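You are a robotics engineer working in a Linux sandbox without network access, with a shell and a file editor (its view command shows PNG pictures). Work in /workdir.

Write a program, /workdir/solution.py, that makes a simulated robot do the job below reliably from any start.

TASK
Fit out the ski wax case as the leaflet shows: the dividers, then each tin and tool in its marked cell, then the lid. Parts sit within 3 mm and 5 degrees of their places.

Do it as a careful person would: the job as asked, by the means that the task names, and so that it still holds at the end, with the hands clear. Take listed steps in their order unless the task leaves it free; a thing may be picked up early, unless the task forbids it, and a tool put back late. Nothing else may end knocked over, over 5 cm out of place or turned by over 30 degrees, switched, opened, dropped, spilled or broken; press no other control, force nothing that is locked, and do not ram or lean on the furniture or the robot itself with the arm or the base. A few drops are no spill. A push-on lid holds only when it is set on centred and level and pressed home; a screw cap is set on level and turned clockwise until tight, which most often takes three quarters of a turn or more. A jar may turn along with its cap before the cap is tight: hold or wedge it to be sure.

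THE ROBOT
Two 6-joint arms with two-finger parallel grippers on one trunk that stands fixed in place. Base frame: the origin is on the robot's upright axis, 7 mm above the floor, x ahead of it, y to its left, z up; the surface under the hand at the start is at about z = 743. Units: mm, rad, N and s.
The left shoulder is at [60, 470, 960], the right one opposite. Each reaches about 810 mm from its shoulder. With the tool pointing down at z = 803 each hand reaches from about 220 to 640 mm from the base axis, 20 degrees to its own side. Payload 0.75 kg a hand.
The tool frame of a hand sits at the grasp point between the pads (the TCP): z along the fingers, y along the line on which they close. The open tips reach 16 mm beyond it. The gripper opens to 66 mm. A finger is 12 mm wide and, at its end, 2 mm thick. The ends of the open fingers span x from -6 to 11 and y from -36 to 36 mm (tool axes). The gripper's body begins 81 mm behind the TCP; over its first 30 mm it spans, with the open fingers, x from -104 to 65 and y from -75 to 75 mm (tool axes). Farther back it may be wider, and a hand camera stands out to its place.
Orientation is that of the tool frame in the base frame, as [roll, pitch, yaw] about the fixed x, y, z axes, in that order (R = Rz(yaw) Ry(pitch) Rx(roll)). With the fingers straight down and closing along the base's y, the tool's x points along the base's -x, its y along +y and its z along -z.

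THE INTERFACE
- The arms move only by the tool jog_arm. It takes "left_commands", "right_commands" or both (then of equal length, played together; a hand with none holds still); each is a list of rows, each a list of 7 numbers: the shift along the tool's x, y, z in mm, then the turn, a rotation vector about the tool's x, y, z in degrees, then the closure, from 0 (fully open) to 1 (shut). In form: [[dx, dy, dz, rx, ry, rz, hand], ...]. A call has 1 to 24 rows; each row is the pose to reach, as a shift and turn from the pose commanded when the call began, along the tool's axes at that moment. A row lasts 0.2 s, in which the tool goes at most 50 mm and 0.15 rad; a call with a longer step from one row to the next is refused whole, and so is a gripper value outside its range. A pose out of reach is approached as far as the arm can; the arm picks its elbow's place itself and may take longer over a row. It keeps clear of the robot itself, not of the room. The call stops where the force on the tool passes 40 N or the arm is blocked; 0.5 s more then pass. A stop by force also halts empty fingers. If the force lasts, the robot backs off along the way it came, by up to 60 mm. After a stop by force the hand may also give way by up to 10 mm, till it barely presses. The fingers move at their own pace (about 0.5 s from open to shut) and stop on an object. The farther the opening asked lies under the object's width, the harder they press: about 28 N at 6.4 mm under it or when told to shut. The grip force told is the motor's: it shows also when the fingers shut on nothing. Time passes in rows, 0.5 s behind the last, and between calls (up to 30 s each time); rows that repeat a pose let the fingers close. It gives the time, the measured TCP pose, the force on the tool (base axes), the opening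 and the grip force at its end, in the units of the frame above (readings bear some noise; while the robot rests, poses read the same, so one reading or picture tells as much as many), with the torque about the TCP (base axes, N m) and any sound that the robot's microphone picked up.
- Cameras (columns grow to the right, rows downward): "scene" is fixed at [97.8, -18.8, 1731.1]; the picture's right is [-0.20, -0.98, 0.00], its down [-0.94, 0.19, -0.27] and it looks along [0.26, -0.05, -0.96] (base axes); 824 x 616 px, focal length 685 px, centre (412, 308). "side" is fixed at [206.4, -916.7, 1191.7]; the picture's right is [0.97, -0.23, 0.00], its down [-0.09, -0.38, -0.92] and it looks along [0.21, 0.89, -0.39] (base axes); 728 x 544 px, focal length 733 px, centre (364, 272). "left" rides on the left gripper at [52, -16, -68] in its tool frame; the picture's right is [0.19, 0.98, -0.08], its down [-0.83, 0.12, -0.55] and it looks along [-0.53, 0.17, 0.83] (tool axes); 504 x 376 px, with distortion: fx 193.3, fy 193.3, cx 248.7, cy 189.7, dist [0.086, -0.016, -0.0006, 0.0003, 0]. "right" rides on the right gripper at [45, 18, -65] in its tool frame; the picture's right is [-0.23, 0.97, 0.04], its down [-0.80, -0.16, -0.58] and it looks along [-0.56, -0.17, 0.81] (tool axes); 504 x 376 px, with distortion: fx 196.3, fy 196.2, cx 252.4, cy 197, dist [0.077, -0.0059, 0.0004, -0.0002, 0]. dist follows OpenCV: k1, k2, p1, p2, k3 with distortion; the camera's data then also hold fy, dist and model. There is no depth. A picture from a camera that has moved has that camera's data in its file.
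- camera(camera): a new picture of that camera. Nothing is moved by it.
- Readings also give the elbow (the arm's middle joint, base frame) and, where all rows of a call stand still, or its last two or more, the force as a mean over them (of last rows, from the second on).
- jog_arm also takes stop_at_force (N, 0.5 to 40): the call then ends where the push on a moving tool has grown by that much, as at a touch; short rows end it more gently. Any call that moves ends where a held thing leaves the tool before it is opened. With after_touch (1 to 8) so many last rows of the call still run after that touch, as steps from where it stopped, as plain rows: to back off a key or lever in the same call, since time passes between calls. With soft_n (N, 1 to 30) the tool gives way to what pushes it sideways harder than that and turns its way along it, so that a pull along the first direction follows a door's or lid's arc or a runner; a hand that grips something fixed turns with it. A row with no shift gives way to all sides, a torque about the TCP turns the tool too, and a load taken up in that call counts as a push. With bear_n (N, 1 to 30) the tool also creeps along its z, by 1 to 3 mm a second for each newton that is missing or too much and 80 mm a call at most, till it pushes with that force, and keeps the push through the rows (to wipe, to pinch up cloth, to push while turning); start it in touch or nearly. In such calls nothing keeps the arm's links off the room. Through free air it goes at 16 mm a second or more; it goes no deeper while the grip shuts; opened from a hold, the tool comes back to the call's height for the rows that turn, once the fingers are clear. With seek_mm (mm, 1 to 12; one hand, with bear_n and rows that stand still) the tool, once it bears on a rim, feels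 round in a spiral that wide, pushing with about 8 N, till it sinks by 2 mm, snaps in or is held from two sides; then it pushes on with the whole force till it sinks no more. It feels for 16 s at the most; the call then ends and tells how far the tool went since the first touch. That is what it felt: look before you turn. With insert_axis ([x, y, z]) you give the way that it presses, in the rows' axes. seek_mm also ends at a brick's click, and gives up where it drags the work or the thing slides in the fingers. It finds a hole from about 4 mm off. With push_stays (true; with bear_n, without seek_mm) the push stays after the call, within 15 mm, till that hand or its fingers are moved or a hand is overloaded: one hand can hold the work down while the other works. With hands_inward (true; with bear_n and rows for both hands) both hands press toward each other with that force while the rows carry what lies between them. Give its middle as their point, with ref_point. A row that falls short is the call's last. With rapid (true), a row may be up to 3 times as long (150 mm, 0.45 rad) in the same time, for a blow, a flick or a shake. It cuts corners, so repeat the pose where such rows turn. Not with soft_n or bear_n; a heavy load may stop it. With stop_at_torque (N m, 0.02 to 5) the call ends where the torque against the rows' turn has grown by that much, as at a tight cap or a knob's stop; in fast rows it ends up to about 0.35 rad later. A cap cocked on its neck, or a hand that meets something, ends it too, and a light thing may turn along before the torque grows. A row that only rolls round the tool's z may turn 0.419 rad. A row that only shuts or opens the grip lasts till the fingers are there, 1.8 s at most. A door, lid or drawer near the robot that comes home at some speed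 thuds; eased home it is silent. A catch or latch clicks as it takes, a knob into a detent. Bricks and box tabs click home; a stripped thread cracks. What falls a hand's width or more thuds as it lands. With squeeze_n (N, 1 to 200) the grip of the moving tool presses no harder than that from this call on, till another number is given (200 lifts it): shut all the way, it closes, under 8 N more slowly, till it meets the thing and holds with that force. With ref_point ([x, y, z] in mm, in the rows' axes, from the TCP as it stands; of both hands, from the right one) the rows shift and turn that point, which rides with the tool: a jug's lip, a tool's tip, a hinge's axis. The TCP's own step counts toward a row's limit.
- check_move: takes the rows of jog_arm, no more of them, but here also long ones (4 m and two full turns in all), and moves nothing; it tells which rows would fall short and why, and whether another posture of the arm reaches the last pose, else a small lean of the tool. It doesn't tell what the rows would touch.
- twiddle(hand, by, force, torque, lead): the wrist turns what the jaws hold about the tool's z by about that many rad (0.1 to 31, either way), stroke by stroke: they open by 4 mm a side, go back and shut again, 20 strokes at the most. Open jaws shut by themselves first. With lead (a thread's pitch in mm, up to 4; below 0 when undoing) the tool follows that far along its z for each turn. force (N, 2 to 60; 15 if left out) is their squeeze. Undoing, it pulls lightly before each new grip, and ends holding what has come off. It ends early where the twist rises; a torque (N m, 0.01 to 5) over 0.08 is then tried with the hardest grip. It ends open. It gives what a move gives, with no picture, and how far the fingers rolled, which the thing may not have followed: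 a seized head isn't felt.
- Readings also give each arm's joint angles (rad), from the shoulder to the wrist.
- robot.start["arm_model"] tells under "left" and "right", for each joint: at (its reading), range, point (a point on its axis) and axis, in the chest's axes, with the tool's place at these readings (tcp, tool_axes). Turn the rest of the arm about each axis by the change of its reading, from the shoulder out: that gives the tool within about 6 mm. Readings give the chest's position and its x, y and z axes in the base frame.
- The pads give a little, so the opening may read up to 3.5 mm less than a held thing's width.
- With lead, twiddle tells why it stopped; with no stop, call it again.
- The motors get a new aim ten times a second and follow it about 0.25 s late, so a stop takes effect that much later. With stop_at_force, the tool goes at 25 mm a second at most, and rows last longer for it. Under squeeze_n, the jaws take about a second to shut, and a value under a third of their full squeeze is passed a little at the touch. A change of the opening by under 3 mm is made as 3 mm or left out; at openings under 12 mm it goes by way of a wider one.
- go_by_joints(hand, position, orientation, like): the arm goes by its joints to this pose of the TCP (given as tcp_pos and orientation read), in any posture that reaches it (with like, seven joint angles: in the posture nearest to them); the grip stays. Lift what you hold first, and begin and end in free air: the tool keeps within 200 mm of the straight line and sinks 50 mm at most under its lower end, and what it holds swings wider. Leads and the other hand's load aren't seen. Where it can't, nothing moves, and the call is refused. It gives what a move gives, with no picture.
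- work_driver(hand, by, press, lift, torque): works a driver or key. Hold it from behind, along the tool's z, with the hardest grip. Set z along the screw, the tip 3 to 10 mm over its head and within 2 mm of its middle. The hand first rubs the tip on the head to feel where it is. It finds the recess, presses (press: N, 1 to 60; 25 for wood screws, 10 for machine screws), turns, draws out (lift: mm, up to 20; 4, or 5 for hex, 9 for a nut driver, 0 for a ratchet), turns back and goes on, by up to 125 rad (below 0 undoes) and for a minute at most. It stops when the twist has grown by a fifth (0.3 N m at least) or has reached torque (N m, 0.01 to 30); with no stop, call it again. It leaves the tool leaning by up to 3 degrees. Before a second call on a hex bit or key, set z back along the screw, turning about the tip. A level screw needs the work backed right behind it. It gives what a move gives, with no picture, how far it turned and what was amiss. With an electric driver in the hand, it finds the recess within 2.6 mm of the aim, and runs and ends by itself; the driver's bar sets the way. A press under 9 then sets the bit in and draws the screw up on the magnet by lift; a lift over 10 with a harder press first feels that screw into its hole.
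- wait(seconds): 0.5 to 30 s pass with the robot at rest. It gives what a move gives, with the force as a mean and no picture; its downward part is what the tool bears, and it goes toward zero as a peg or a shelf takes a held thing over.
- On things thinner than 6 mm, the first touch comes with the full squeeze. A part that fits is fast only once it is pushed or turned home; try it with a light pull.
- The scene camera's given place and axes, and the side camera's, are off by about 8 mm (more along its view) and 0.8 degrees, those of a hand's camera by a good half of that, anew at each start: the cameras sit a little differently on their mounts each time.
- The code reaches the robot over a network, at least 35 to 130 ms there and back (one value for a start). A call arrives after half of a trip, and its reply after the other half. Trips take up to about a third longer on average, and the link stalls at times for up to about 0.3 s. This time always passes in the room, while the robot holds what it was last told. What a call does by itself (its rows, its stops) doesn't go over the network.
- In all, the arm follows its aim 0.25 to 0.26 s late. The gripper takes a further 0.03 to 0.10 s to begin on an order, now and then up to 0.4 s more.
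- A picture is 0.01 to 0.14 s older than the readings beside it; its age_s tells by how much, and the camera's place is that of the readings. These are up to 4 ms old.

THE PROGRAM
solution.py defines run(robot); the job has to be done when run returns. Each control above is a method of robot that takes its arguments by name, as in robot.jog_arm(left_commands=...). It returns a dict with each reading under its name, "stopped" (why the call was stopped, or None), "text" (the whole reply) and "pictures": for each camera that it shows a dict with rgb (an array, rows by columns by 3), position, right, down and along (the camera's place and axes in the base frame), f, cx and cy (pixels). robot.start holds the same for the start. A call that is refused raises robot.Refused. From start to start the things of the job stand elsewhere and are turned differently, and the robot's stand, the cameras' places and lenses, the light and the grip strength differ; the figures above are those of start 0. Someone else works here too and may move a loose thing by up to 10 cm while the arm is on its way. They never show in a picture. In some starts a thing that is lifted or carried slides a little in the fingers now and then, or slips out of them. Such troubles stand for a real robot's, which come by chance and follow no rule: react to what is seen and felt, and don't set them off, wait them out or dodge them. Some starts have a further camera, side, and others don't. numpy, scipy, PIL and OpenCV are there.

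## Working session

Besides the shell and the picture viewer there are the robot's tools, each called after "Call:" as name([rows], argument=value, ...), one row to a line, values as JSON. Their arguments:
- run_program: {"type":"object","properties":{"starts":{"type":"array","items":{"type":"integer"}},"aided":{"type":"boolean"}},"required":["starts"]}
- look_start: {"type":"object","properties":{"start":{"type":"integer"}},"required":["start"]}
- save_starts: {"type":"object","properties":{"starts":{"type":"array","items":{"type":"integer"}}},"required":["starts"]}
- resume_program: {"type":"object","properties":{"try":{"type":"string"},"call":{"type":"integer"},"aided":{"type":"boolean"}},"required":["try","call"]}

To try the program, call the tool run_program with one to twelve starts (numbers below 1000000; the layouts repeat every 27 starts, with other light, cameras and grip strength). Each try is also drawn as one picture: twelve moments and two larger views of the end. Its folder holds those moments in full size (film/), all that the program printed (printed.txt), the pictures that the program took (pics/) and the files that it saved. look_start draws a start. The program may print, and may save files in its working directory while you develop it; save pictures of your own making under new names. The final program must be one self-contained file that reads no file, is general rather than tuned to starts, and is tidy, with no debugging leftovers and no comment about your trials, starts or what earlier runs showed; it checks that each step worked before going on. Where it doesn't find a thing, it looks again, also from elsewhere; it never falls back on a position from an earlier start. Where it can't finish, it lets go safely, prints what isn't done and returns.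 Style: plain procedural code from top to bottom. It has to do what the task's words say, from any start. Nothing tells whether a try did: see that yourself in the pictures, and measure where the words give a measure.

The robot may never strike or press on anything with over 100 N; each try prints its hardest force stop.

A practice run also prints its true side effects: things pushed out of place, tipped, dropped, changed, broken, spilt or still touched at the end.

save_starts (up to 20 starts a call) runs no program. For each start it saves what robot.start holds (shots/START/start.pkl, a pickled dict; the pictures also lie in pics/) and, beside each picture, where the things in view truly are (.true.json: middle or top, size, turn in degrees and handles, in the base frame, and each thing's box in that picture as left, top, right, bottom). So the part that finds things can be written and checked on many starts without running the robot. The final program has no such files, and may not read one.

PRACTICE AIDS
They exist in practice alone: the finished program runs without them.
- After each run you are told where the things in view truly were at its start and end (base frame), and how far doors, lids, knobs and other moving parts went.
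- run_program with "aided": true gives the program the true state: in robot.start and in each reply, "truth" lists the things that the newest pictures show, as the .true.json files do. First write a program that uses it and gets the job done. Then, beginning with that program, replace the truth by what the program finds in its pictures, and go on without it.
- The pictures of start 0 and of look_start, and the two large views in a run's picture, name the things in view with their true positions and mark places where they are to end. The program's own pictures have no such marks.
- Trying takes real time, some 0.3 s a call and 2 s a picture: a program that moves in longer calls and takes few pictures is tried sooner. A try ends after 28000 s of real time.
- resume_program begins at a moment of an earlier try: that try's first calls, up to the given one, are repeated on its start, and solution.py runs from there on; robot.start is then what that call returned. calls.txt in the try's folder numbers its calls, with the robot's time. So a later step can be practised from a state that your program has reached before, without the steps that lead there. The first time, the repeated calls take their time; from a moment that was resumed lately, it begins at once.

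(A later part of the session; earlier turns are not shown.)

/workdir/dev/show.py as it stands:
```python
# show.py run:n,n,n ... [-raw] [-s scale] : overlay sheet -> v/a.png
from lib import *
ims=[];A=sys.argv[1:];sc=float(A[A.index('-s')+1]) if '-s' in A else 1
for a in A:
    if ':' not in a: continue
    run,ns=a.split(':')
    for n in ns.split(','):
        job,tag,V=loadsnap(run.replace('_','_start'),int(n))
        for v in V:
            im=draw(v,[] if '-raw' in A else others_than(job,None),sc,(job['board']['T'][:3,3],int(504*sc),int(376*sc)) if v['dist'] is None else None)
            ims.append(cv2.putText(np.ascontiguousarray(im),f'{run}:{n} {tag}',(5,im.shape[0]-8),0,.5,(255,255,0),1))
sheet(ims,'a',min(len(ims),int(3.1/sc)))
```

Call:
run_program(starts=[0,14], aided=true)

```text
start 0: the program ran to its end; ended at 1179 s after 695 calls; force stops 1, the hardest at 40 N; side effects: none; picture: runs/011_start0/film.png
truly, at the start (base frame, mm): long divider middle [324.0, 127.0, 764.0], turned 82.0 degrees; short divider middle [385.0, 117.0, 764.0], turned 85.0 degrees; long divider middle [361.0, 117.0, 764.0], turned 90.0 degrees; short divider middle [450.0, 117.0, 764.0], turned 90.0 degrees; white wax tin middle [497.0, 18.0, 778.0], turned 168.0 degrees; green wax tin middle [644.0, 135.0, 770.0], turned -119.0 degrees; blue wax tin middle [577.0, 172.0, 778.0], turned -75.0 degrees; purple wax tin middle [563.0, 17.0, 778.0], turned 110.0 degrees; red wax tin middle [555.0, 113.0, 778.0], turned 141.0 degrees; yellow wax tin middle [487.0, 126.0, 778.0], turned 169.0 degrees; waxing cork middle [548.0, -63.0, 776.0], turned -90.0 degrees; black ski brush middle [547.0, -172.0, 776.0], turned -90.0 degrees; orange cleaner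 flask middle [312.0, -429.0, 778.0], turned 101.0 degrees; wax case lid middle [454.0, -386.0, 795.0], turned 0.0 degrees; ski wax case middle [399.0, -116.0, 767.0], turned -90.0 degrees; green project board middle [434.0, -116.0, 752.0], turned -90.0 degrees
truly, at the end (base frame, mm): long divider middle [375.0, -107.0, 770.0], turned -92.0 degrees; short divider middle [404.0, -100.0, 759.0], turned -92.0 degrees; long divider middle [419.0, -109.0, 770.0], turned -92.0 degrees; short divider middle [391.0, -124.0, 764.0], turned 89.0 degrees; white wax tin middle [449.0, -45.0, 793.0], turned 160.0 degrees; green wax tin middle [400.0, -44.0, 791.0], turned -99.0 degrees; blue wax tin middle [353.0, -44.0, 784.0], turned -81.0 degrees; purple wax tin middle [434.0, -115.0, 794.0], turned -89.0 degrees; red wax tin middle [389.0, -139.0, 797.0], turned -18.0 degrees; yellow wax tin middle [358.0, -91.0, 793.0], turned -87.0 degrees; waxing cork middle [529.0, -70.0, 776.0], turned -105.0 degrees; black ski brush middle [346.0, -149.0, 793.0], turned 88.0 degrees; orange cleaner flask middle [313.0, -429.0, 778.0], turned 101.0 degrees; wax case lid middle [455.0, -385.0, 795.0], turned 0.0 degrees; green project board middle [433.0, -116.0, 752.0], turned -90.0 degrees; ski wax case middle [397.0, -108.0, 767.0], turned -92.0 degrees

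start 14: the program ran to its end; ended at 724 s after 405 calls; force stops 1, the hardest at 40 N; side effects: none; picture: runs/011_start14/film.png
truly, at the start (base frame, mm): long divider middle [280.0, 127.0, 774.0], turned 99.0 degrees; short divider middle [368.0, 140.0, 774.0], turned 99.0 degrees; long divider middle [324.0, 133.0, 774.0], turned 99.0 degrees; short divider middle [412.0, 147.0, 774.0], turned 99.0 degrees; white wax tin middle [512.0, 219.0, 788.0], turned -100.0 degrees; green wax tin middle [458.0, 207.0, 788.0], turned 132.0 degrees; blue wax tin middle [596.0, 223.0, 780.0], turned 44.0 degrees; purple wax tin middle [468.0, 133.0, 788.0], turned 90.0 degrees; red wax tin middle [488.0, 88.0, 788.0], turned -88.0 degrees; yellow wax tin middle [545.0, 180.0, 788.0], turned -112.0 degrees; waxing cork middle [536.0, -13.0, 786.0], turned -81.0 degrees; black ski brush middle [553.0, -121.0, 786.0], turned -81.0 degrees; orange cleaner flask middle [276.0, -208.0, 785.0], turned -72.0 degrees; wax case lid middle [517.0, -368.0, 805.0], turned 75.0 degrees; ski wax case middle [398.0, -90.0, 777.0], turned -81.0 degrees; green project board middle [433.0, -84.0, 762.0], turned -81.0 degrees
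truly, at the end (base frame, mm): long divider middle [377.0, -81.0, 792.0], turned -79.0 degrees; short divider middle [405.0, -102.0, 786.0], turned 108.0 degrees; long divider middle [421.0, -72.0, 780.0], turned -79.0 degrees; short divider middle [396.0, -65.0, 770.0], turned 101.0 degrees; white wax tin middle [443.0, -29.0, 805.0], turned 144.0 degrees; green wax tin middle [385.0, -17.0, 800.0], turned -57.0 degrees; blue wax tin middle [344.0, -37.0, 794.0], turned 46.0 degrees; purple wax tin middle [469.0, 133.0, 788.0], turned 90.0 degrees; red wax tin middle [489.0, 88.0, 788.0], turned -88.0 degrees; yellow wax tin middle [587.0, 166.0, 771.0], turned -88.0 degrees; waxing cork middle [538.0, -13.0, 786.0], turned -81.0 degrees; black ski brush middle [554.0, -121.0, 786.0], turned -81.0 degrees; orange cleaner flask middle [276.0, -207.0, 784.0], turned -74.0 degrees; wax case lid middle [517.0, -368.0, 805.0], turned 75.0 degrees
```

```bash
cd /workdir && grep -v '   move' runs/011_start0/log.txt | head -110 | cut -c1-200; tail -1 runs/011_start0/log.txt
```

```text
calibrated 0.99 19 [2.1 2.7 3.2] 0.58
find_case 0.80 [-0.0 0.0 0.0 0.0 0.0 0.0]
#1 c49 t94 survey (0.74 0.72 0.63 0.55 0.86 0.79 0.86 0.76 0.83 0.67 0.79 0.84 0.70 0.57)
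PLAN long divider ((right 2.29 18.95 15.95 15.00 [-12.9 0.0 4.4]) None)
  refine long divider (0.81 0.57) 0.93 0.77 [-0.0 -1.1 -1.1] -1.53
  refine long divider (0.83 0.59) 0.93 0.30 [0.2 -0.3 -0.5] -0.69
#2 c54 t113 pick long divider True
  gripped 4.30 4.95 [0.6 -0.7 0.4 -0.0 0.0 0.0] [-0.3 -0.8 0.3]
  held (0.21 0.66) ([0.4 -1.5 -0.2 -0.0 0.1 -0.1] [-2.6 0.2 1.1 -0.0 13.6 -0.1])
  track_case 0.89 [0.0 -0.4 0.0 0.0 0.0 -0.0]
#3 c67 t132 hover long divider 45
  held (0.72 0.73) ([-0.7 0.1 -0.1 0.0 0.1 -0.0] [-0.9 -0.1 0.4 0.0 -0.0 -0.0])
  track_case 0.92 [0.3 0.5 0.0 0.0 0.0 -0.0]
#4 c69 t134 hover long divider 30.77
  lower 17.77 [-0.5 -0.0 18.7 0.1 0.2 0.2] [0.0 0.4 2.5]
#5 c77 t141 lower 17.77
  lower 6.77 [-0.5 -0.2 6.6 0.2 -0.1 0.1] [-0.2 1.8 1.9]
#6 c79 t143 lower 6.77
  lower -4 [-0.4 0.2 -0.9 0.2 0.4 -0.0] [-2.2 -0.7 9.7]
#7 c81 t145 lower -4
  track_case 0.92 [-0.0 -0.1 0.0 0.0 0.0 0.0]
  placed True [0.4 2.0 0.5 7.8 -0.7 -0.0] 0.88
#8 c86 t150 placed long divider True
PLAN long divider ((right 4.05 10.95 15.95 15.00 [-25.8 0.0 4.4]) None)
  refine long divider (0.75 0.54) 0.99 0.70 [0.1 -0.5 0.8] -0.81
  refine short divider (0.81) 1.00 0.55 [0.1 -0.3 0.2] -0.02
#9 c91 t161 pick long divider True
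  gripped 4.30 4.95 [0.0 -0.2 -1.4 0.0 0.0 0.0] [-0.0 0.4 -1.3]
  held (0.53 0.51) ([-0.1 0.5 0.1 0.0 -0.1 0.2] [-0.4 -0.0 1.6 -0.0 -1.4 0.0])
  track_case 0.86 [0.3 0.2 0.0 0.0 0.0 -0.1]
#10 c108 t184 hover long divider 45
  held (0.60 0.60) ([-0.0 -0.1 0.1 0.0 -0.1 0.1] [-0.1 -0.3 0.7 0.0 -0.5 0.0])
  track_case 0.84 [0.3 -0.3 0.0 0.0 0.0 0.0]
#11 c115 t189 hover long divider 30.77
  lower 17.77 [0.2 -0.1 17.7 -0.0 -0.1 0.0] [1.2 0.7 2.0]
#12 c122 t195 lower 17.77
  lower 6.77 [0.4 -0.2 6.4 -0.0 -0.1 0.2] [0.8 1.1 1.7]
#13 c124 t197 lower 6.77
  lower -4 [-0.0 0.0 -0.6 0.1 0.1 -0.1] [-2.2 -0.4 6.2]
#14 c126 t199 lower -4
  track_case 0.92 [-0.4 0.3 0.0 0.0 0.0 0.1]
  placed True [0.4 0.2 0.5 0.5 -1.8 -0.5] 0.81
#15 c131 t205 placed long divider True
PLAN short divider ((left 3.24 18.95 10.95 15.00 [-7.9 0.0 4.4]) None)
  refine short divider (0.95) 1.00 0.94 [0.3 -0.7 -1.1] -1.17
#16 c137 t214 pick short divider True
  gripped 4.30 4.95 [0.2 -0.6 -0.4 -0.0 0.0 0.0] [-0.2 0.5 -0.5]
  held (0.53 0.54) ([-0.2 0.2 -0.1 0.0 0.0 0.1] [8.4 0.1 1.5 0.0 0.6 -0.0])
  track_case 0.85 [0.0 -0.4 0.0 0.0 0.0 -0.2]
#17 c156 t239 hover short divider 45
  held (0.62 0.56) ([-0.1 0.1 -0.1 0.1 0.0 -0.0] [8.9 -0.2 0.8 0.0 0.1 -0.0])
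  track_case 0.86 [0.2 0.0 0.0 0.0 0.0 -0.0]
#18 c161 t242 hover short divider 30.77
  lower 17.77 [0.1 -1.1 20.5 -0.1 -0.5 -0.1] [1.0 -2.3 5.7]
#19 c167 t247 lower 17.77
  lower 6.77 [2.3 1.1 15.2 0.4 -0.5 -0.1] [-3.9 5.1 8.1]
   feel 1.50 [5.4 3.5 14.5 0.7 -0.9 -0.3] [-7.0 10.3 8.6]
   feel 2.00 [5.5 3.5 14.4 0.7 -0.9 -0.2] [-5.3 6.2 8.5]
   feel 2.50 [6.2 3.7 14.3 0.6 -0.8 -0.2] [-6.7 7.8 7.4]
   feel 3.00 [6.7 4.1 13.9 0.7 -1.0 -0.2] [4.6 -5.9 12.2]
   feel 3.50 [6.0 4.0 13.5 0.6 -0.8 -0.3] [0.0 -2.1 7.7]
   feel 4.00 [7.1 4.7 12.8 0.8 -1.0 -0.0] [2.8 -5.8 9.4]
   feel 4.50 [6.6 4.8 12.4 0.5 -0.9 -0.1] [3.9 -8.3 11.2]
#20 c177 t271 lower 6.77
  lower -4 [6.5 4.5 12.3 1.3 -1.9 0.1] [5.3 -7.1 15.3]
   feel 1.50 [5.8 4.4 11.9 1.3 -1.7 0.1] [2.0 -2.9 12.5]
   feel 2.00 [5.7 4.3 11.7 1.2 -1.4 0.0] [-0.6 -0.1 14.0]
   feel 2.50 [5.8 4.4 11.4 1.1 -1.3 -0.1] [3.1 -4.0 16.0]
   feel 3.00 [6.2 4.7 11.3 1.1 -1.1 -0.2] [3.0 -3.6 16.8]
   feel 3.50 [5.9 4.5 11.0 1.1 -1.0 -0.1] [-4.4 4.1 14.9]
   feel 4.00 [6.0 4.0 10.4 1.0 -1.2 -0.3] [1.7 -3.9 16.9]
   feel 4.50 [6.1 4.1 9.3 0.9 -1.0 -0.3] [2.0 -3.7 16.2]
#21 c187 t296 lower -4
STOPPED jog_arm stopped in row 1 (left hand): the force on the tool passed its limit at 40 N (the readings are from after the stop); the commanded pose is now the measured one
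  track_case 0.46 [-3.0 -2.6 0.0 0.0 0.0 0.4]
  placed True [0.5 0.4 3.4 -3.7 0.6 2.4] 0.67
#22 c193 t302 placed short divider True
PLAN short divider ((left 4.61 18.95 15.95 15.00 [44.6 0.0 4.4]) None)
  refine short divider (0.87) 1.00 0.91 [-1.8 -1.2 -1.6] -1.80
  refine yellow tin (0.44) 0.34 0.89 [-1.3 -1.2 1.3] 1.08
#23 c197 t307 pick short divider True
  gripped 18.00 4.95 [0.2 0.8 -1.0 -0.0 0.0 0.0] [0.8 -0.4 -2.2]
find_case 0.77 [-6.3 -0.0 0.0 0.0 0.0 0.0]
#24 c210 t322 survey (0.63 0.88 0.80 0.75 0.77 0.85 0.71 0.76 0.88 0.70 0.55)
PLAN short divider ((left 4.50 18.95 15.95 15.00 [36.7 0.0 4.4]) None)
  refine short divider (0.84) 1.00 0.93 [-0.7 0.2 0.3] -1.62
#25 c214 t331 pick short divider True
  gripped 4.30 4.95 [0.0 -0.6 -0.1 -0.0 0.0 -0.0] [-0.2 -0.3 -0.1]
  held (0.53 0.54) ([0.5 0.5 -0.1 0.2 0.0 -0.1] [-5.3 -0.0 -3.8 -0.0 -0.3 0.0])
  track_case 0.90 [-0.2 -1.5 0.0 0.0 0.0 0.1]
#26 c226 t344 hover short divider 45
  held (0.19 0.38) ([-0.0 -1.2 0.1 -0.0 -0.0 -0.1] [3.0 -0.4 -3.0 -0.0 -11.4 -0.1])
  track_case 0.88 [0.7 -0.1 0.0 0.0 0.0 0.1]
#27 c233 t350 hover short divider 30.77
  lower 17.77 [-6.0 -4.8 40.6 -1.2 1.9 0.5] [-0.1 -0.7 21.2]
   feel 1.50 [-7.0 -4.1 38.1 -1.4 1.6 0.5] [-3.8 2.5 19.6]
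#28 c243 t366 lower 17.77
  lower 6.77 [-9.0 -4.6 35.7 -1.4 2.8 0.5] [1.3 -1.6 22.4]
   feel 1.50 [-9.3 -4.2 35.6 -1.2 3.0 0.7] [-4.5 3.7 19.7]
   feel 2.00 [-9.7 -4.0 35.3 -1.0 2.7 0.4] [-2.2 -0.4 20.5]
   feel 2.50 [-9.8 -4.9 35.3 -0.9 2.7 0.5] [0.6 -2.0 21.4]
   feel 3.00 [-9.9 -4.8 35.2 -1.0 2.7 0.4] [-3.4 1.2 22.0]
   feel 3.50 [-10.1 -4.4 34.7 -0.9 2.7 0.2] [-1.7 -1.4 19.7]
   feel 4.00 [-10.6 -4.1 31.3 -0.9 2.5 0.3] [2.7 -6.4 20.2]
#29 c252 t388 lower 6.77
  lower -4 [-8.1 -3.8 24.7 -1.4 2.6 0.5] [-2.3 -1.4 20.3]
   feel 1.50 [-7.4 -4.3 22.6 -1.4 2.2 0.5] [-3.1 1.8 22.4]
   feel 2.00 [-7.4 -4.2 22.6 -1.4 2.4 0.5] [-5.0 4.0 20.8]
   feel 2.50 [-7.6 -4.6 22.3 -1.3 2.1 0.4] [-1.8 -0.1 22.8]
   feel 3.00 [-7.6 -4.6 22.2 -1.3 2.1 0.2] [-1.4 -1.6 22.6]
END 695 1179.00 1871.85 119.33
```

View /workdir/runs/011_start0/film.png

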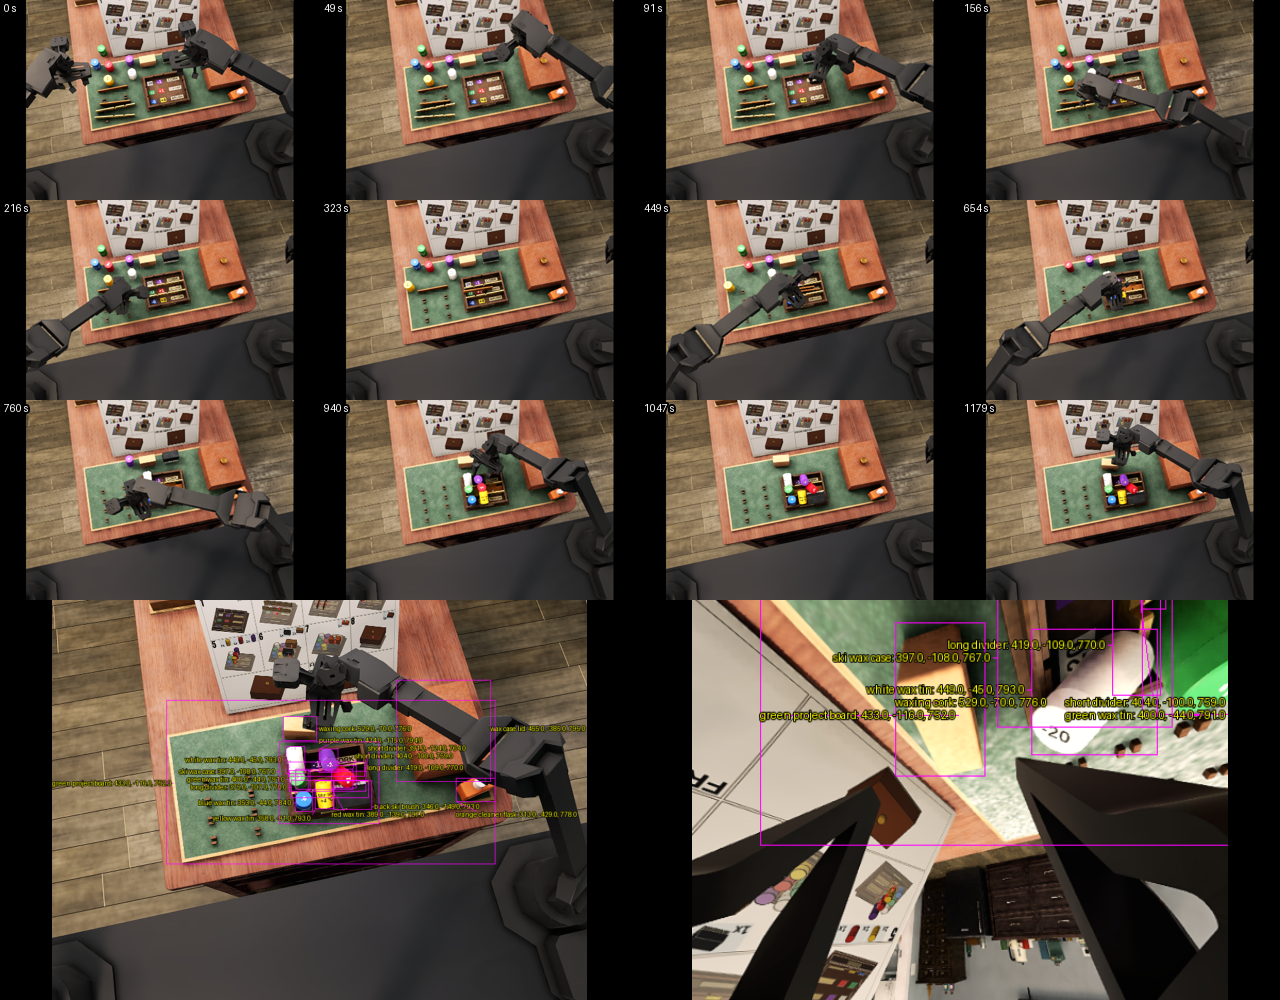

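```bash
cd /workdir/dev && python show.py 011_0:2,3,4,7,8,10,14,15 && grep -v '   move' ../runs/011_start14/log.txt | head -60 | cut -c1-200
```

```text
calibrated 0.98 20 [2.2 2.9 4.2] 0.57
find_case 0.83 [0.0 0.0 0.0 0.0 0.0 -0.0]
#1 c50 t94 survey (0.73 0.71 0.56 0.56 0.87 0.76 0.69 0.73 0.85 0.73 0.74 0.83 0.63 0.66)
PLAN long divider ((right 2.05 18.90 15.90 15.00 [-12.7 0.0 4.2]) None)
  refine long divider (0.78 0.65) 0.99 0.77 [-1.1 1.3 -1.7] -2.56
  refine long divider (0.85 0.53) 0.99 0.33 [-0.1 1.3 -1.6] -1.68
#2 c55 t114 pick long divider True
  gripped 4.00 4.90 [0.8 0.6 -0.1 -0.0 0.0 0.0] [-0.4 -0.2 1.3]
  held (0.69 0.69) ([0.0 0.1 0.0 -0.2 -0.0 0.0] [0.5 0.2 -1.0 -0.1 -1.5 -0.0])
  track_case 0.88 [0.4 -0.6 0.0 0.0 0.0 0.0]
#3 c73 t136 hover long divider 45
  held (0.70 0.71) ([-0.0 -0.1 0.0 -0.1 -0.0 0.0] [-0.3 -0.1 0.5 -0.1 0.4 0.0])
  track_case 0.90 [-0.2 -0.2 0.0 0.0 0.0 -0.0]
#4 c75 t137 hover long divider 30.50
  lower 17.50 [0.3 -0.3 18.3 0.2 -0.1 -0.1] [0.3 1.5 3.6]
#5 c78 t140 lower 17.50
  lower 6.50 [0.6 0.0 10.0 0.3 -0.2 -0.2] [-0.2 -0.5 9.2]
#6 c80 t142 lower 6.50
  lower -4 [0.3 0.7 8.5 0.4 -0.0 -0.1] [-5.2 -6.0 23.8]
   feel 1.50 [-0.0 1.5 7.4 0.4 0.2 0.2] [-5.8 -6.4 24.7]
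   feel 2.00 [-0.3 1.9 7.2 0.4 0.4 0.3] [-9.8 -11.3 19.7]
   feel 2.50 [-0.7 2.3 7.0 0.4 0.5 0.3] [-10.2 -11.1 19.8]
   feel 3.00 [-0.9 2.4 6.9 0.5 0.6 0.4] [-8.8 -9.7 19.5]
   feel 3.50 [-1.1 2.7 7.0 0.4 0.5 0.2] [-8.9 -11.1 20.1]
   feel 4.00 [-1.3 3.0 6.8 0.4 0.5 0.2] [-8.9 -9.8 17.8]
   feel 4.50 [-1.7 3.3 6.4 0.6 0.6 0.3] [-7.8 -9.1 17.9]
   feel 5.00 [-1.8 3.4 6.1 0.4 0.6 0.2] [-8.2 -9.2 18.2]
   feel 5.50 [-1.9 3.9 5.8 0.4 0.6 0.2] [-7.7 -8.6 16.8]
#7 c92 t171 lower -4
  track_case 0.91 [-1.9 2.8 0.0 0.0 0.0 -0.1]
  placed True [-1.7 1.5 3.7 -1.1 -0.6 1.0] 0.85
#8 c97 t178 placed long divider True
PLAN long divider ((left 2.63 18.90 15.90 22.50 [-12.7 0.0 4.2]) None)
  refine long divider (0.97 0.69) 1.00 0.94 [-0.9 2.6 1.2] -0.42
  refine short divider (0.66) 1.00 0.98 [-0.9 3.9 -1.3] -1.79
#9 c103 t187 pick long divider True
  gripped 4.00 4.90 [0.2 -0.2 -0.6 -0.0 -0.0 -0.0] [0.3 0.2 -1.2]
  held (0.57 0.70) ([-0.2 0.1 -0.1 0.2 -0.0 -0.0] [1.5 -0.3 -4.6 0.1 -2.4 0.0])
  track_case 0.77 [-0.3 0.7 0.0 0.0 0.0 -0.0]
#10 c112 t203 hover long divider 45
  held (0.80 0.80) ([-0.1 -0.1 -0.0 -0.1 0.0 0.1] [0.2 -0.2 -0.8 -0.1 -0.4 0.1])
  track_case 0.77 [0.1 0.1 0.0 0.0 0.0 0.1]
#11 c114 t204 hover long divider 30.50
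  lower 17.50 [0.4 0.9 20.1 0.2 -0.5 0.2] [-1.2 2.0 3.8]
#12 c121 t209 lower 17.50
  lower 6.50 [2.3 1.7 15.8 0.2 -0.5 0.2] [-6.5 9.0 9.6]
   feel 1.50 [4.9 2.6 15.5 0.4 -0.9 0.0] [-4.6 6.7 7.4]
   feel 2.00 [5.2 2.8 15.3 0.5 -1.0 0.2] [-5.8 7.0 7.6]
   feel 2.50 [5.6 2.9 15.1 0.4 -1.0 -0.1] [-2.2 4.2 7.0]
   feel 3.00 [6.3 3.0 14.7 0.5 -1.1 -0.2] [-2.4 2.2 5.8]
   feel 3.50 [6.5 2.7 14.4 0.4 -1.1 -0.1] [-2.1 2.0 6.2]
   feel 4.00 [7.3 2.8 14.1 0.3 -1.0 -0.2] [2.0 -1.5 8.5]
   feel 4.50 [7.3 2.6 13.8 0.3 -1.0 -0.3] [-0.6 -0.6 5.3]
   feel 5.00 [8.4 2.6 13.3 0.2 -1.2 -0.3] [1.5 -2.6 8.9]
#13 c132 t236 lower 6.50
  lower -4 [8.2 2.6 13.0 0.9 -2.2 0.1] [5.4 -9.8 14.3]
   feel 1.50 [7.3 2.4 13.0 1.0 -2.0 0.1] [-1.6 -0.1 11.2]
   feel 2.00 [6.8 2.2 12.4 1.0 -1.9 0.1] [-1.6 -0.1 11.4]
   feel 2.50 [6.4 2.3 11.5 0.8 -1.6 0.1] [-0.4 -0.3 11.7]
   feel 3.00 [5.7 2.1 10.0 0.7 -1.2 -0.0] [-2.1 1.1 12.8]
```

View /workdir/v/a.png

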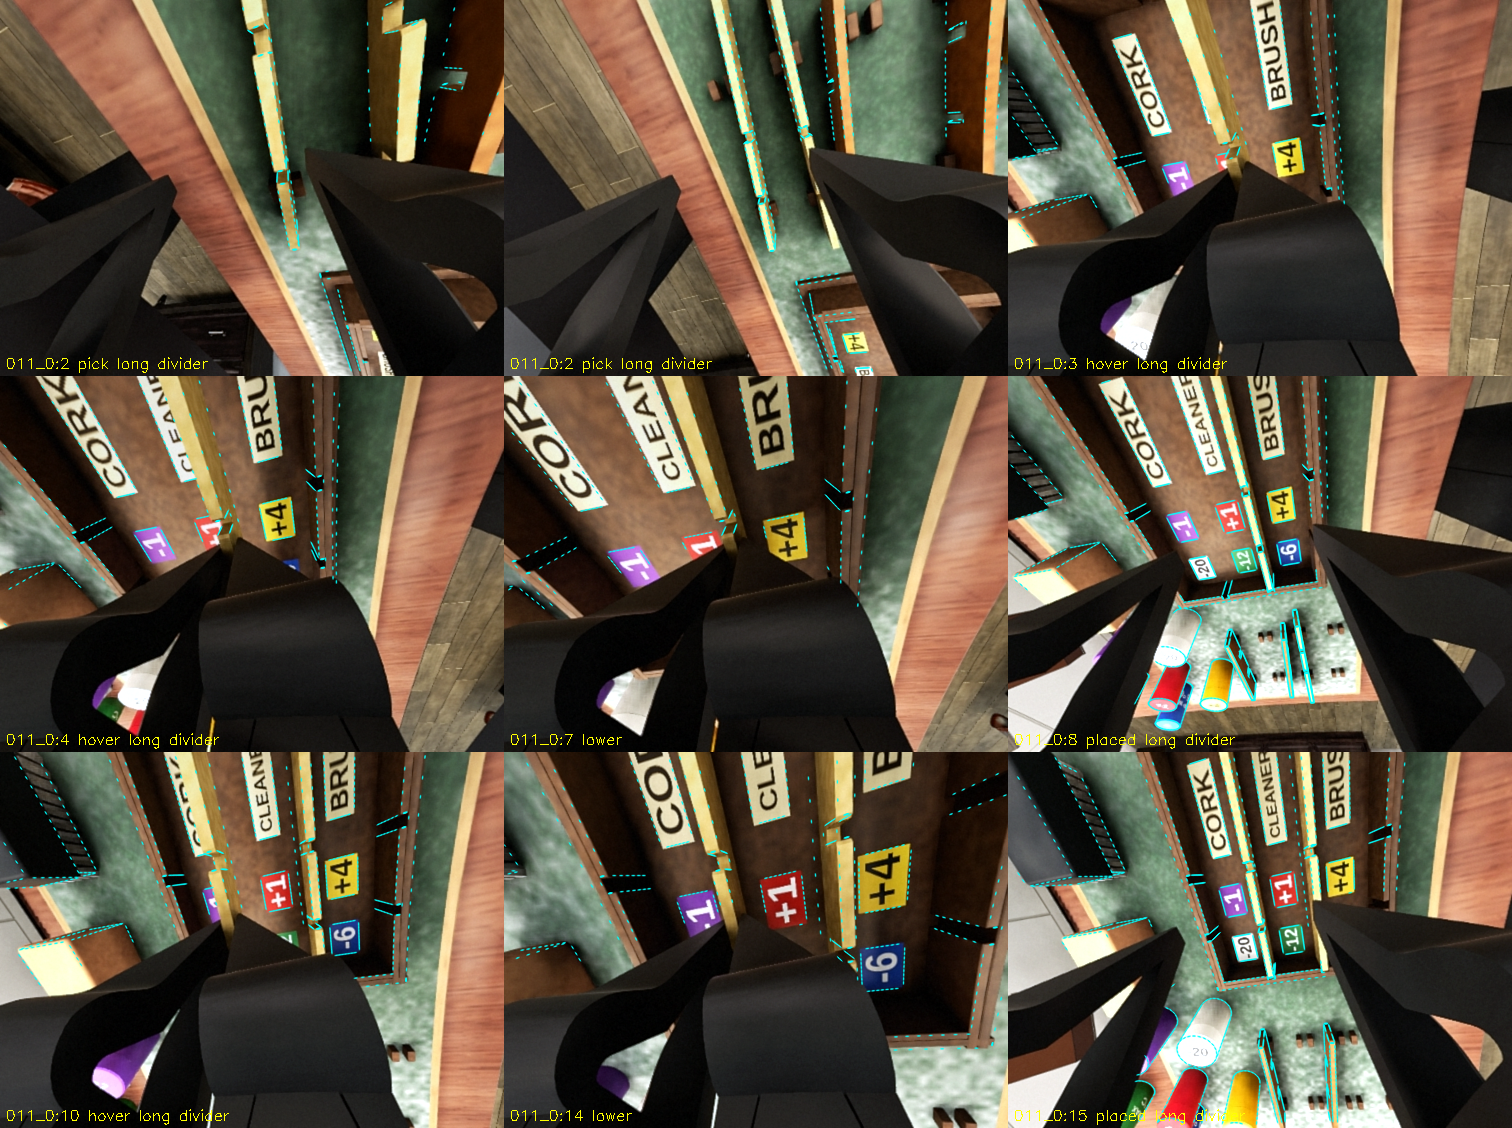

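```bash
cd /workdir && for r in 0 14; do grep -E 'PLAN|gripped|held|placed [TF]' runs/011_start$r/log.txt | tail -n +21 | cut -c1-150; echo; done; sed -n 5,45p runs/011_start0/log.txt | cut -c1-120
```

```text
  held (0.19 0.38) ([-0.0 -1.2 0.1 -0.0 -0.0 -0.1] [3.0 -0.4 -3.0 -0.0 -11.4 -0.1])
  placed True [4.9 -3.9 4.9 2.6 -1.5 1.2] 0.56
PLAN blue tin ((left 1.27 49.68 46.68 7.50 [0.0 0.0 11.8]) None)
  gripped 34.10 35.68 [0.9 0.4 1.0 0.0 0.0 0.0] [-0.0 -0.8 1.2]
  held (0.83 0.85) ([0.3 -0.1 -0.1 -0.1 -0.1 0.0] [0.4 -0.1 -0.3 -0.1 -0.2 0.0])
  held (0.74 0.76) ([0.1 0.1 -0.1 -0.0 0.0 0.0] [0.2 0.1 -0.3 -0.0 -0.1 0.0])
  placed True [0.8 0.1 1.0 -0.8 -0.8 0.0] 0.82
PLAN green tin ((left 3.68 49.68 46.68 30.00 [0.0 0.0 17.8]) None)
  gripped 34.40 35.68 [-1.0 0.4 -1.3 0.0 0.0 0.0] [-0.5 -0.2 -1.6]
  held (0.77 0.87) ([-0.1 0.3 -0.1 -0.1 -0.3 0.0] [-1.2 0.4 0.0 0.0 1.4 0.0])
  held (0.72 0.73) ([-0.1 0.1 0.2 -0.1 -0.0 0.0] [-0.3 0.3 0.6 -0.1 -0.2 0.0])
  placed True [-1.0 -4.5 0.7 1.2 -0.5 -0.1] 0.28
PLAN white tin ((left 2.47 49.68 46.68 22.50 [0.0 0.0 11.8]) None)
  gripped 34.10 35.68 [0.2 -0.3 0.1 0.0 0.0 -0.0] [1.0 -1.0 0.8]
  held (0.90 0.97) ([-0.7 -0.0 0.3 -0.2 -0.1 -0.0] [-0.8 -0.3 0.7 -0.0 -0.4 -0.0])
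  held (0.95 0.91) ([0.0 -0.1 -0.1 0.0 0.0 0.0] [-0.1 0.1 -0.1 0.0 -0.0 0.0])
  placed False [0.5 -0.7 -1.8 1.1 0.2 0.0] 0.31
PLAN yellow tin ((left 1.79 49.68 46.68 15.00 [0.0 0.0 11.8]) None)
  gripped 34.10 35.68 [-0.7 -0.8 -0.2 0.0 0.0 0.0] [-0.5 1.4 -1.0]
  held (0.90 0.90) ([0.1 -0.0 0.3 0.1 -0.2 0.0] [0.1 0.0 0.5 0.1 -0.5 0.0])
  held (0.89 0.89) ([-0.0 0.1 0.1 0.2 -0.1 0.0] [-0.0 0.2 0.2 0.2 -0.1 0.0])
  placed False [-5.6 -3.2 -4.2 1.8 -2.9 -0.0] 0.41
PLAN red tin (None (left 1.23 49.68 46.68 7.50 [0.0 0.0 11.8]))
  gripped 34.10 35.68 [-0.6 0.8 -2.2 0.0 -0.0 0.0] [0.4 0.0 -1.4]
  held (0.78 0.78) ([0.4 0.1 0.5 -0.0 -0.2 0.0] [0.4 0.1 0.6 0.0 -0.4 -0.0])
PLAN red tin ((right 2.41 49.68 46.68 7.50 [0.0 0.0 17.8]) None)
  gripped 34.10 35.68 [-0.2 -0.4 -0.8 0.0 -0.0 -0.0] [-0.0 2.1 0.6]
  held (0.90 0.90) ([0.9 0.2 0.8 0.2 0.0 -0.0] [0.6 0.1 1.3 0.2 0.3 -0.0])
  held (0.86 0.86) ([-0.1 -0.0 0.3 0.2 -0.1 -0.0] [-0.2 -0.2 0.7 0.1 -0.1 -0.0])
  placed True [5.4 -1.0 -4.0 -1.2 2.0 -0.0] 0.38
PLAN purple tin ((right 5.35 49.68 41.68 30.00 [0.0 0.0 11.8]) None)
  gripped 34.10 35.68 [-1.3 -0.4 0.3 0.0 -0.0 -0.0] [2.5 1.8 4.4]
  held (0.73 0.75) ([-1.0 0.6 0.1 0.0 0.1 0.0] [-1.5 0.2 1.4 0.0 -1.5 0.0])
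  held (0.79 0.90) ([-0.2 0.0 0.4 -0.0 -0.0 -0.0] [-0.4 -0.3 1.1 -0.0 -2.2 -0.0])
  placed True [-4.4 -0.0 1.4 -0.5 1.6 0.1] 0.56
PLAN brush ((right 2.31 49.68 46.68 0.00 [-14.9 0.0 10.8]) None)
  gripped 34.70 35.68 [-0.1 -0.0 -1.4 -0.0 -0.0 0.0] [-0.0 0.2 -1.4]
  held (0.68 0.70) ([0.1 0.8 -0.3 -0.1 -0.1 0.2] [0.4 -0.4 1.5 0.3 -0.6 0.2])
  held (0.77 0.89) ([-0.3 0.1 0.9 -0.1 0.1 0.0] [0.9 -0.0 0.3 -0.2 -2.2 0.1])
  placed False [-2.7 0.7 -8.9 1.5 -0.6 0.2] 0.57
PLAN cork ((right 4.94 49.68 46.68 15.00 [-14.9 0.0 10.8]) None)
PLAN cork ((right 8.14 49.68 46.68 22.50 [-14.9 0.0 10.8]) (right 3.20 49.68 46.68 30.00 [0.0 0.0 10.8]))
  gripped 34.70 35.68 [0.6 0.7 1.8 -0.0 0.0 0.0] [0.1 -0.7 1.0]
  held (0.63 0.75) ([-1.1 0.3 -0.0 -0.3 -0.2 -0.2] [-0.9 0.3 0.0 -0.2 -0.8 -0.2])
PLAN cork ((right 3.81 49.68 46.68 7.50 [-14.9 0.0 10.8]) None)
PLAN cork ((right 8.05 49.68 46.68 22.50 [-14.9 0.0 10.8]) (right 2.53 49.68 46.68 22.50 [-14.9 0.0 10.8]))
  gripped 34.70 35.68 [-0.3 -0.2 -0.3 -0.0 0.0 0.0] [-0.2 0.0 -1.0]
  held (0.65 0.75) ([-0.9 0.8 0.8 -0.0 0.1 0.0] [-1.1 0.5 1.5 -0.2 0.3 0.0])

  placed True [0.8 -5.0 4.0 -4.3 -0.0 -0.0] 0.70
PLAN blue tin ((left 1.36 49.30 46.30 7.50 [0.0 0.0 11.5]) None)
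  gripped 34.30 35.30 [0.5 -0.0 -0.5 0.0 0.0 -0.0] [0.6 0.0 0.7]
  held (0.77 0.98) ([0.3 -0.2 0.0 -0.1 0.2 0.0] [-0.8 0.1 1.0 0.0 1.8 -0.0])
  held (0.94 0.94) ([-0.0 -0.2 -0.1 -0.0 -0.1 0.0] [0.0 -0.2 -0.2 -0.0 -0.2 0.0])
  placed True [0.3 -1.0 1.0 -0.2 -1.7 -0.1] 0.85
PLAN green tin ((left 2.25 49.30 46.30 7.50 [0.0 0.0 17.5]) None)
  gripped 34.00 35.30 [0.3 0.5 -0.1 -0.0 -0.0 0.0] [0.2 -0.9 0.1]
  held (0.77 0.83) ([0.0 -0.3 0.1 0.0 -0.1 0.0] [-0.3 -0.3 1.5 -0.0 -0.1 0.0])
  held (0.85 0.92) ([0.1 0.2 -0.3 0.1 -0.1 0.0] [0.4 0.0 -0.9 0.0 -0.3 0.0])
  placed False [-4.0 0.4 -1.2 -0.4 -2.0 0.0] 0.17
PLAN white tin ((left 2.01 49.30 46.30 15.00 [0.0 0.0 11.5]) None)
  gripped 34.00 35.30 [0.2 -0.3 -1.8 0.0 -0.0 0.0] [-0.3 0.4 -2.5]
  held (0.81 0.78) ([-0.7 -0.6 0.3 0.0 -0.1 0.0] [-1.0 -0.4 1.1 0.1 -0.0 0.0])
  held (0.87 0.87) ([-0.1 -0.0 0.4 0.0 -0.1 0.0] [-0.5 0.1 1.1 0.1 0.2 0.0])
  placed True [-0.2 -1.1 -0.3 0.5 -0.3 -0.0] 0.30
PLAN yellow tin ((left 2.20 49.30 46.30 15.00 [0.0 0.0 17.5]) None)
PLAN yellow tin (None None)
PLAN yellow tin (None None)
PLAN yellow tin (None None)

#1 c49 t94 survey (0.74 0.72 0.63 0.55 0.86 0.79 0.86 0.76 0.83 0.67 0.79 0.84 0.70 0.57)
PLAN long divider ((right 2.29 18.95 15.95 15.00 [-12.9 0.0 4.4]) None)
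  refine long divider (0.81 0.57) 0.93 0.77 [-0.0 -1.1 -1.1] -1.53
  refine long divider (0.83 0.59) 0.93 0.30 [0.2 -0.3 -0.5] -0.69
#2 c54 t113 pick long divider True
   move 1 [1.2 -1.2 -0.4] [-0.1 -0.1 0.3]
   move 1 [1.3 -0.9 -2.4] [-0.3 0.0 -0.1]
   move 1 [-0.5 0.3 -1.7] [0.1 0.2 -0.0]
   move 1.20 [-1.4 1.2 -0.4] [0.0 -0.1 -0.0]
   move 1.20 [-1.7 -1.2 -0.1] [-0.6 0.1 0.0]
   move 1.20 [0.7 -0.8 0.3] [-0.1 0.2 0.1]
  gripped 4.30 4.95 [0.6 -0.7 0.4 -0.0 0.0 0.0] [-0.3 -0.8 0.3]
   move None [0.2 -1.2 -10.6] [-0.6 0.2 -0.1]
   move None [-0.7 -6.5 -38.6] [-3.4 1.4 -0.3]
   move 1.50 [0.1 -1.0 -0.0] [-0.0 0.0 -0.1]
  held (0.21 0.66) ([0.4 -1.5 -0.2 -0.0 0.1 -0.1] [-2.6 0.2 1.1 -0.0 13.6 -0.1])
  track_case 0.89 [0.0 -0.4 0.0 0.0 0.0 -0.0]
#3 c67 t132 hover long divider 45
   move 1.50 [0.3 -0.7 0.2] [-0.3 0.0 -0.3]
  held (0.72 0.73) ([-0.7 0.1 -0.1 0.0 0.1 -0.0] [-0.9 -0.1 0.4 0.0 -0.0 -0.0])
  track_case 0.92 [0.3 0.5 0.0 0.0 0.0 -0.0]
#4 c69 t134 hover long divider 30.77
   move 0.50 [-0.6 -1.1 -2.9] [0.3 0.1 0.3]
   move 0.50 [-0.6 -1.5 -1.4] [0.0 0.2 0.3]
   move 0.50 [0.7 -0.4 1.3] [0.0 0.0 -0.1]
   move 0.50 [1.6 1.7 1.0] [0.4 -0.5 0.0]
   move 0.50 [-1.0 0.8 0.1] [0.1 0.0 -0.2]
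   move 0.50 [-0.7 -0.2 -0.3] [-0.0 0.2 0.1]
   move None [-0.1 0.5 1.0] [0.2 -0.1 0.2]
  lower 17.77 [-0.5 -0.0 18.7 0.1 0.2 0.2] [0.0 0.4 2.5]
#5 c77 t141 lower 17.77
   move None [-0.3 0.5 -0.1] [-0.1 -0.2 0.1]
  lower 6.77 [-0.5 -0.2 6.6 0.2 -0.1 0.1] [-0.2 1.8 1.9]
#6 c79 t143 lower 6.77
   move None [0.1 0.3 3.2] [0.4 -0.2 -0.0]
  lower -4 [-0.4 0.2 -0.9 0.2 0.4 -0.0] [-2.2 -0.7 9.7]
#7 c81 t145 lower -4
   move None [1.2 -1.2 0.1] [-0.1 0.2 -0.1]
   move None [-0.6 -1.7 -0.4] [-0.1 0.3 -0.4]
  track_case 0.92 [-0.0 -0.1 0.0 0.0 0.0 0.0]
  placed True [0.4 2.0 0.5 7.8 -0.7 -0.0] 0.88
```

```bash
cd /workdir && for r in 0 14; do grep -A2 -B1 -E 'gripped 4' runs/011_start$r/log.txt | cut -c1-150; echo; done; grep -A12 'PLAN yellow' runs/011_start14/log.txt | cut -c1-150 | head -40; cd dev; python show.py 011_0:16,23 -s 1.5 -raw
```

```text
   move 1.20 [0.7 -0.8 0.3] [-0.1 0.2 0.1]
  gripped 4.30 4.95 [0.6 -0.7 0.4 -0.0 0.0 0.0] [-0.3 -0.8 0.3]
   move None [0.2 -1.2 -10.6] [-0.6 0.2 -0.1]
   move None [-0.7 -6.5 -38.6] [-3.4 1.4 -0.3]
--
   move 1.20 [0.2 0.4 -1.3] [-0.1 -0.2 0.1]
  gripped 4.30 4.95 [0.0 -0.2 -1.4 0.0 0.0 0.0] [-0.0 0.4 -1.3]
   move None [-0.4 2.4 5.5] [0.4 -0.3 0.0]
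   move None [-0.6 0.1 -0.7] [-0.0 0.1 0.0]
--
   move 1.20 [0.6 -0.2 -0.4] [-0.1 0.1 0.0]
  gripped 4.30 4.95 [0.2 -0.6 -0.4 -0.0 0.0 0.0] [-0.2 0.5 -0.5]
   move None [-0.7 -0.8 -0.1] [-0.2 -0.0 0.2]
   move None [-0.1 -1.5 1.4] [-0.4 -0.1 -0.2]
--
   move 1.20 [-0.6 -0.0 -0.1] [0.1 -0.1 -0.3]
  gripped 4.30 4.95 [0.0 -0.6 -0.1 -0.0 0.0 -0.0] [-0.2 -0.3 -0.1]
   move None [-0.1 1.0 0.6] [0.2 0.1 0.0]
   move None [2.0 -0.4 2.0] [-0.0 -0.4 0.2]

   move 1.20 [-0.5 -0.8 -0.2] [-0.3 0.0 0.2]
  gripped 4.00 4.90 [0.8 0.6 -0.1 -0.0 0.0 0.0] [-0.4 -0.2 1.3]
   move None [0.8 1.6 1.8] [0.3 -0.1 0.1]
   move None [-0.9 -0.5 -1.1] [0.1 0.1 0.1]
--
   move 1.20 [0.2 0.1 -0.6] [0.0 0.2 0.0]
  gripped 4.00 4.90 [0.2 -0.2 -0.6 -0.0 -0.0 -0.0] [0.3 0.2 -1.2]
   move None [-0.9 0.8 -0.9] [0.3 0.2 -0.3]
   move None [-0.7 -0.5 -0.1] [-0.0 0.2 -0.3]
--
   move 1.20 [0.1 -0.7 -0.1] [-0.3 0.1 0.2]
  gripped 4.00 4.90 [0.6 -0.0 -0.3 -0.0 0.0 0.0] [0.6 -1.5 0.0]
   move None [0.3 0.1 -0.2] [0.1 0.0 0.1]
   move None [0.1 1.3 -0.0] [-0.0 0.1 0.2]
--
   move 1.20 [0.1 -0.3 0.0] [0.1 -0.1 0.1]
  gripped 4.00 4.90 [0.4 -0.0 -0.1 0.0 -0.0 0.0] [0.7 -1.0 0.4]
   move None [0.7 0.7 0.3] [0.2 0.2 -0.1]
   move None [0.3 0.9 -0.5] [-0.0 0.1 -0.1]

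PLAN yellow tin ((left 2.20 49.30 46.30 15.00 [0.0 0.0 17.5]) None)
  refine yellow tin (0.23) 0.58 1.00 [-3.6 4.9 -0.5] -0.61
#52 c396 t678 pick yellow tin False
   move None [-8.7 5.5 1.2] [-2.2 -4.5 1.0]
find_case 0.27 [-1.9 -0.5 0.0 0.0 0.0 0.1]
#53 c399 t681 survey (0.58 0.81 0.80 0.71 0.81 0.61 0.63)
find_case 0.52 [-0.0 -0.0 0.0 0.0 0.0 0.0]
#54 c400 t681 survey (0.68 0.83 0.80 0.73 0.82 0.60 0.63)
PLAN yellow tin (None None)
find_case 0.51 [-0.0 -0.0 0.0 0.0 0.0 0.0]
#55 c401 t681 survey (0.68 0.83 0.80 0.75 0.82 0.60 0.63)
find_case 0.52 [-0.0 -0.0 0.0 0.0 0.0 0.0]
#56 c402 t681 survey (0.68 0.83 0.82 0.73 0.82 0.61 0.63)
PLAN yellow tin (None None)
find_case 0.52 [-0.0 0.0 0.0 0.0 0.0 0.0]
#57 c403 t681 survey (0.68 0.83 0.80 0.75 0.82 0.61 0.63)
find_case 0.52 [-0.0 -0.0 0.0 0.0 0.0 0.0]
#58 c404 t681 survey (0.69 0.83 0.80 0.70 0.82 0.62 0.63)
PLAN yellow tin (None None)
find_case 0.52 [-0.0 -0.0 0.0 0.0 0.0 0.0]
#59 c405 t681 survey (0.68 0.83 0.80 0.73 0.81 0.61 0.63)
END 405 681.10 1196.31 69.60
```

View /workdir/v/a.png

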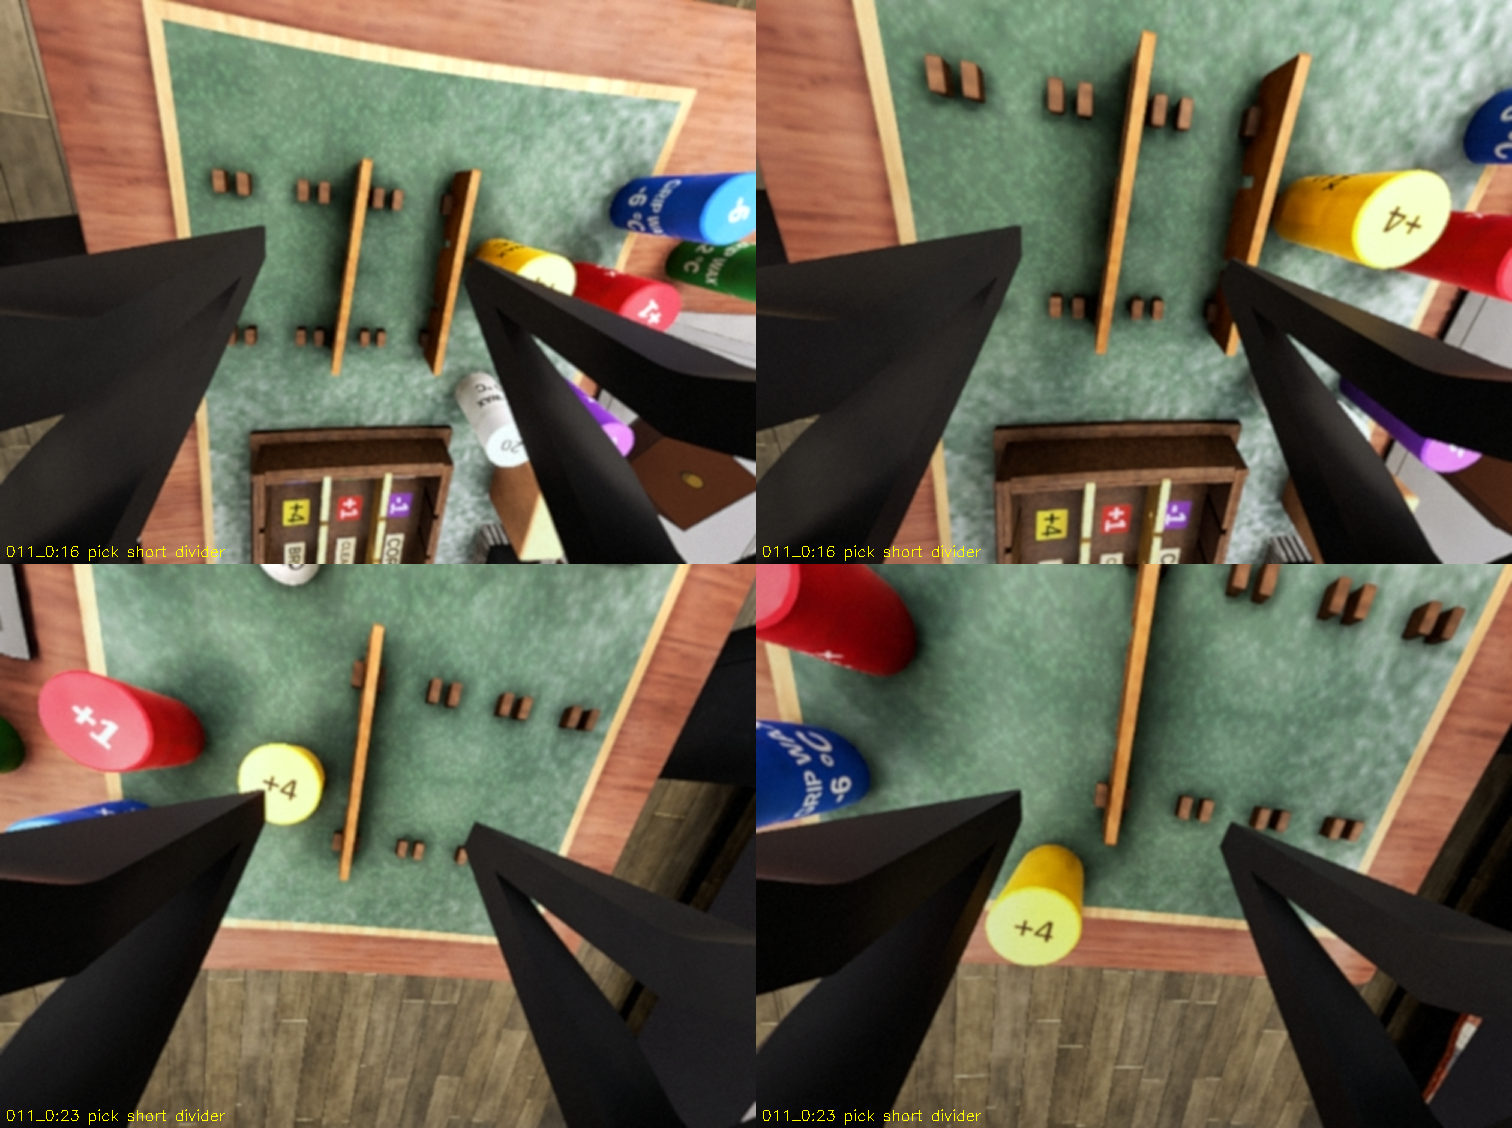

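```bash
cd /workdir && ls runs/011_start0 | grep -v snap; sed -n 58,68p runs/011_start0/calls.txt | cut -c1-250; ls runs/011_start0/film; cd dev; python show.py 011_0:2 011_14:52,53 -s 1.5 -raw
```

```text
calls.txt
film
film.png
log.txt
pics
printed.txt
solution.py
58 117.8 s jog_arm
59 118.7 s jog_arm
60 119.5 s jog_arm
61 120.8 s jog_arm
62 122.2 s jog_arm
63 123.9 s jog_arm
64 129.3 s jog_arm
65 131.9 s jog_arm
66 132.8 s jog_arm
67 132.9 s camera
68 134.8 s jog_arm
00_0s.png
01_49s.png
02_91s.png
03_156s.png
04_216s.png
05_323s.png
06_449s.png
07_654s.png
08_760s.png
09_940s.png
10_1047s.png
11_1179s.png
```

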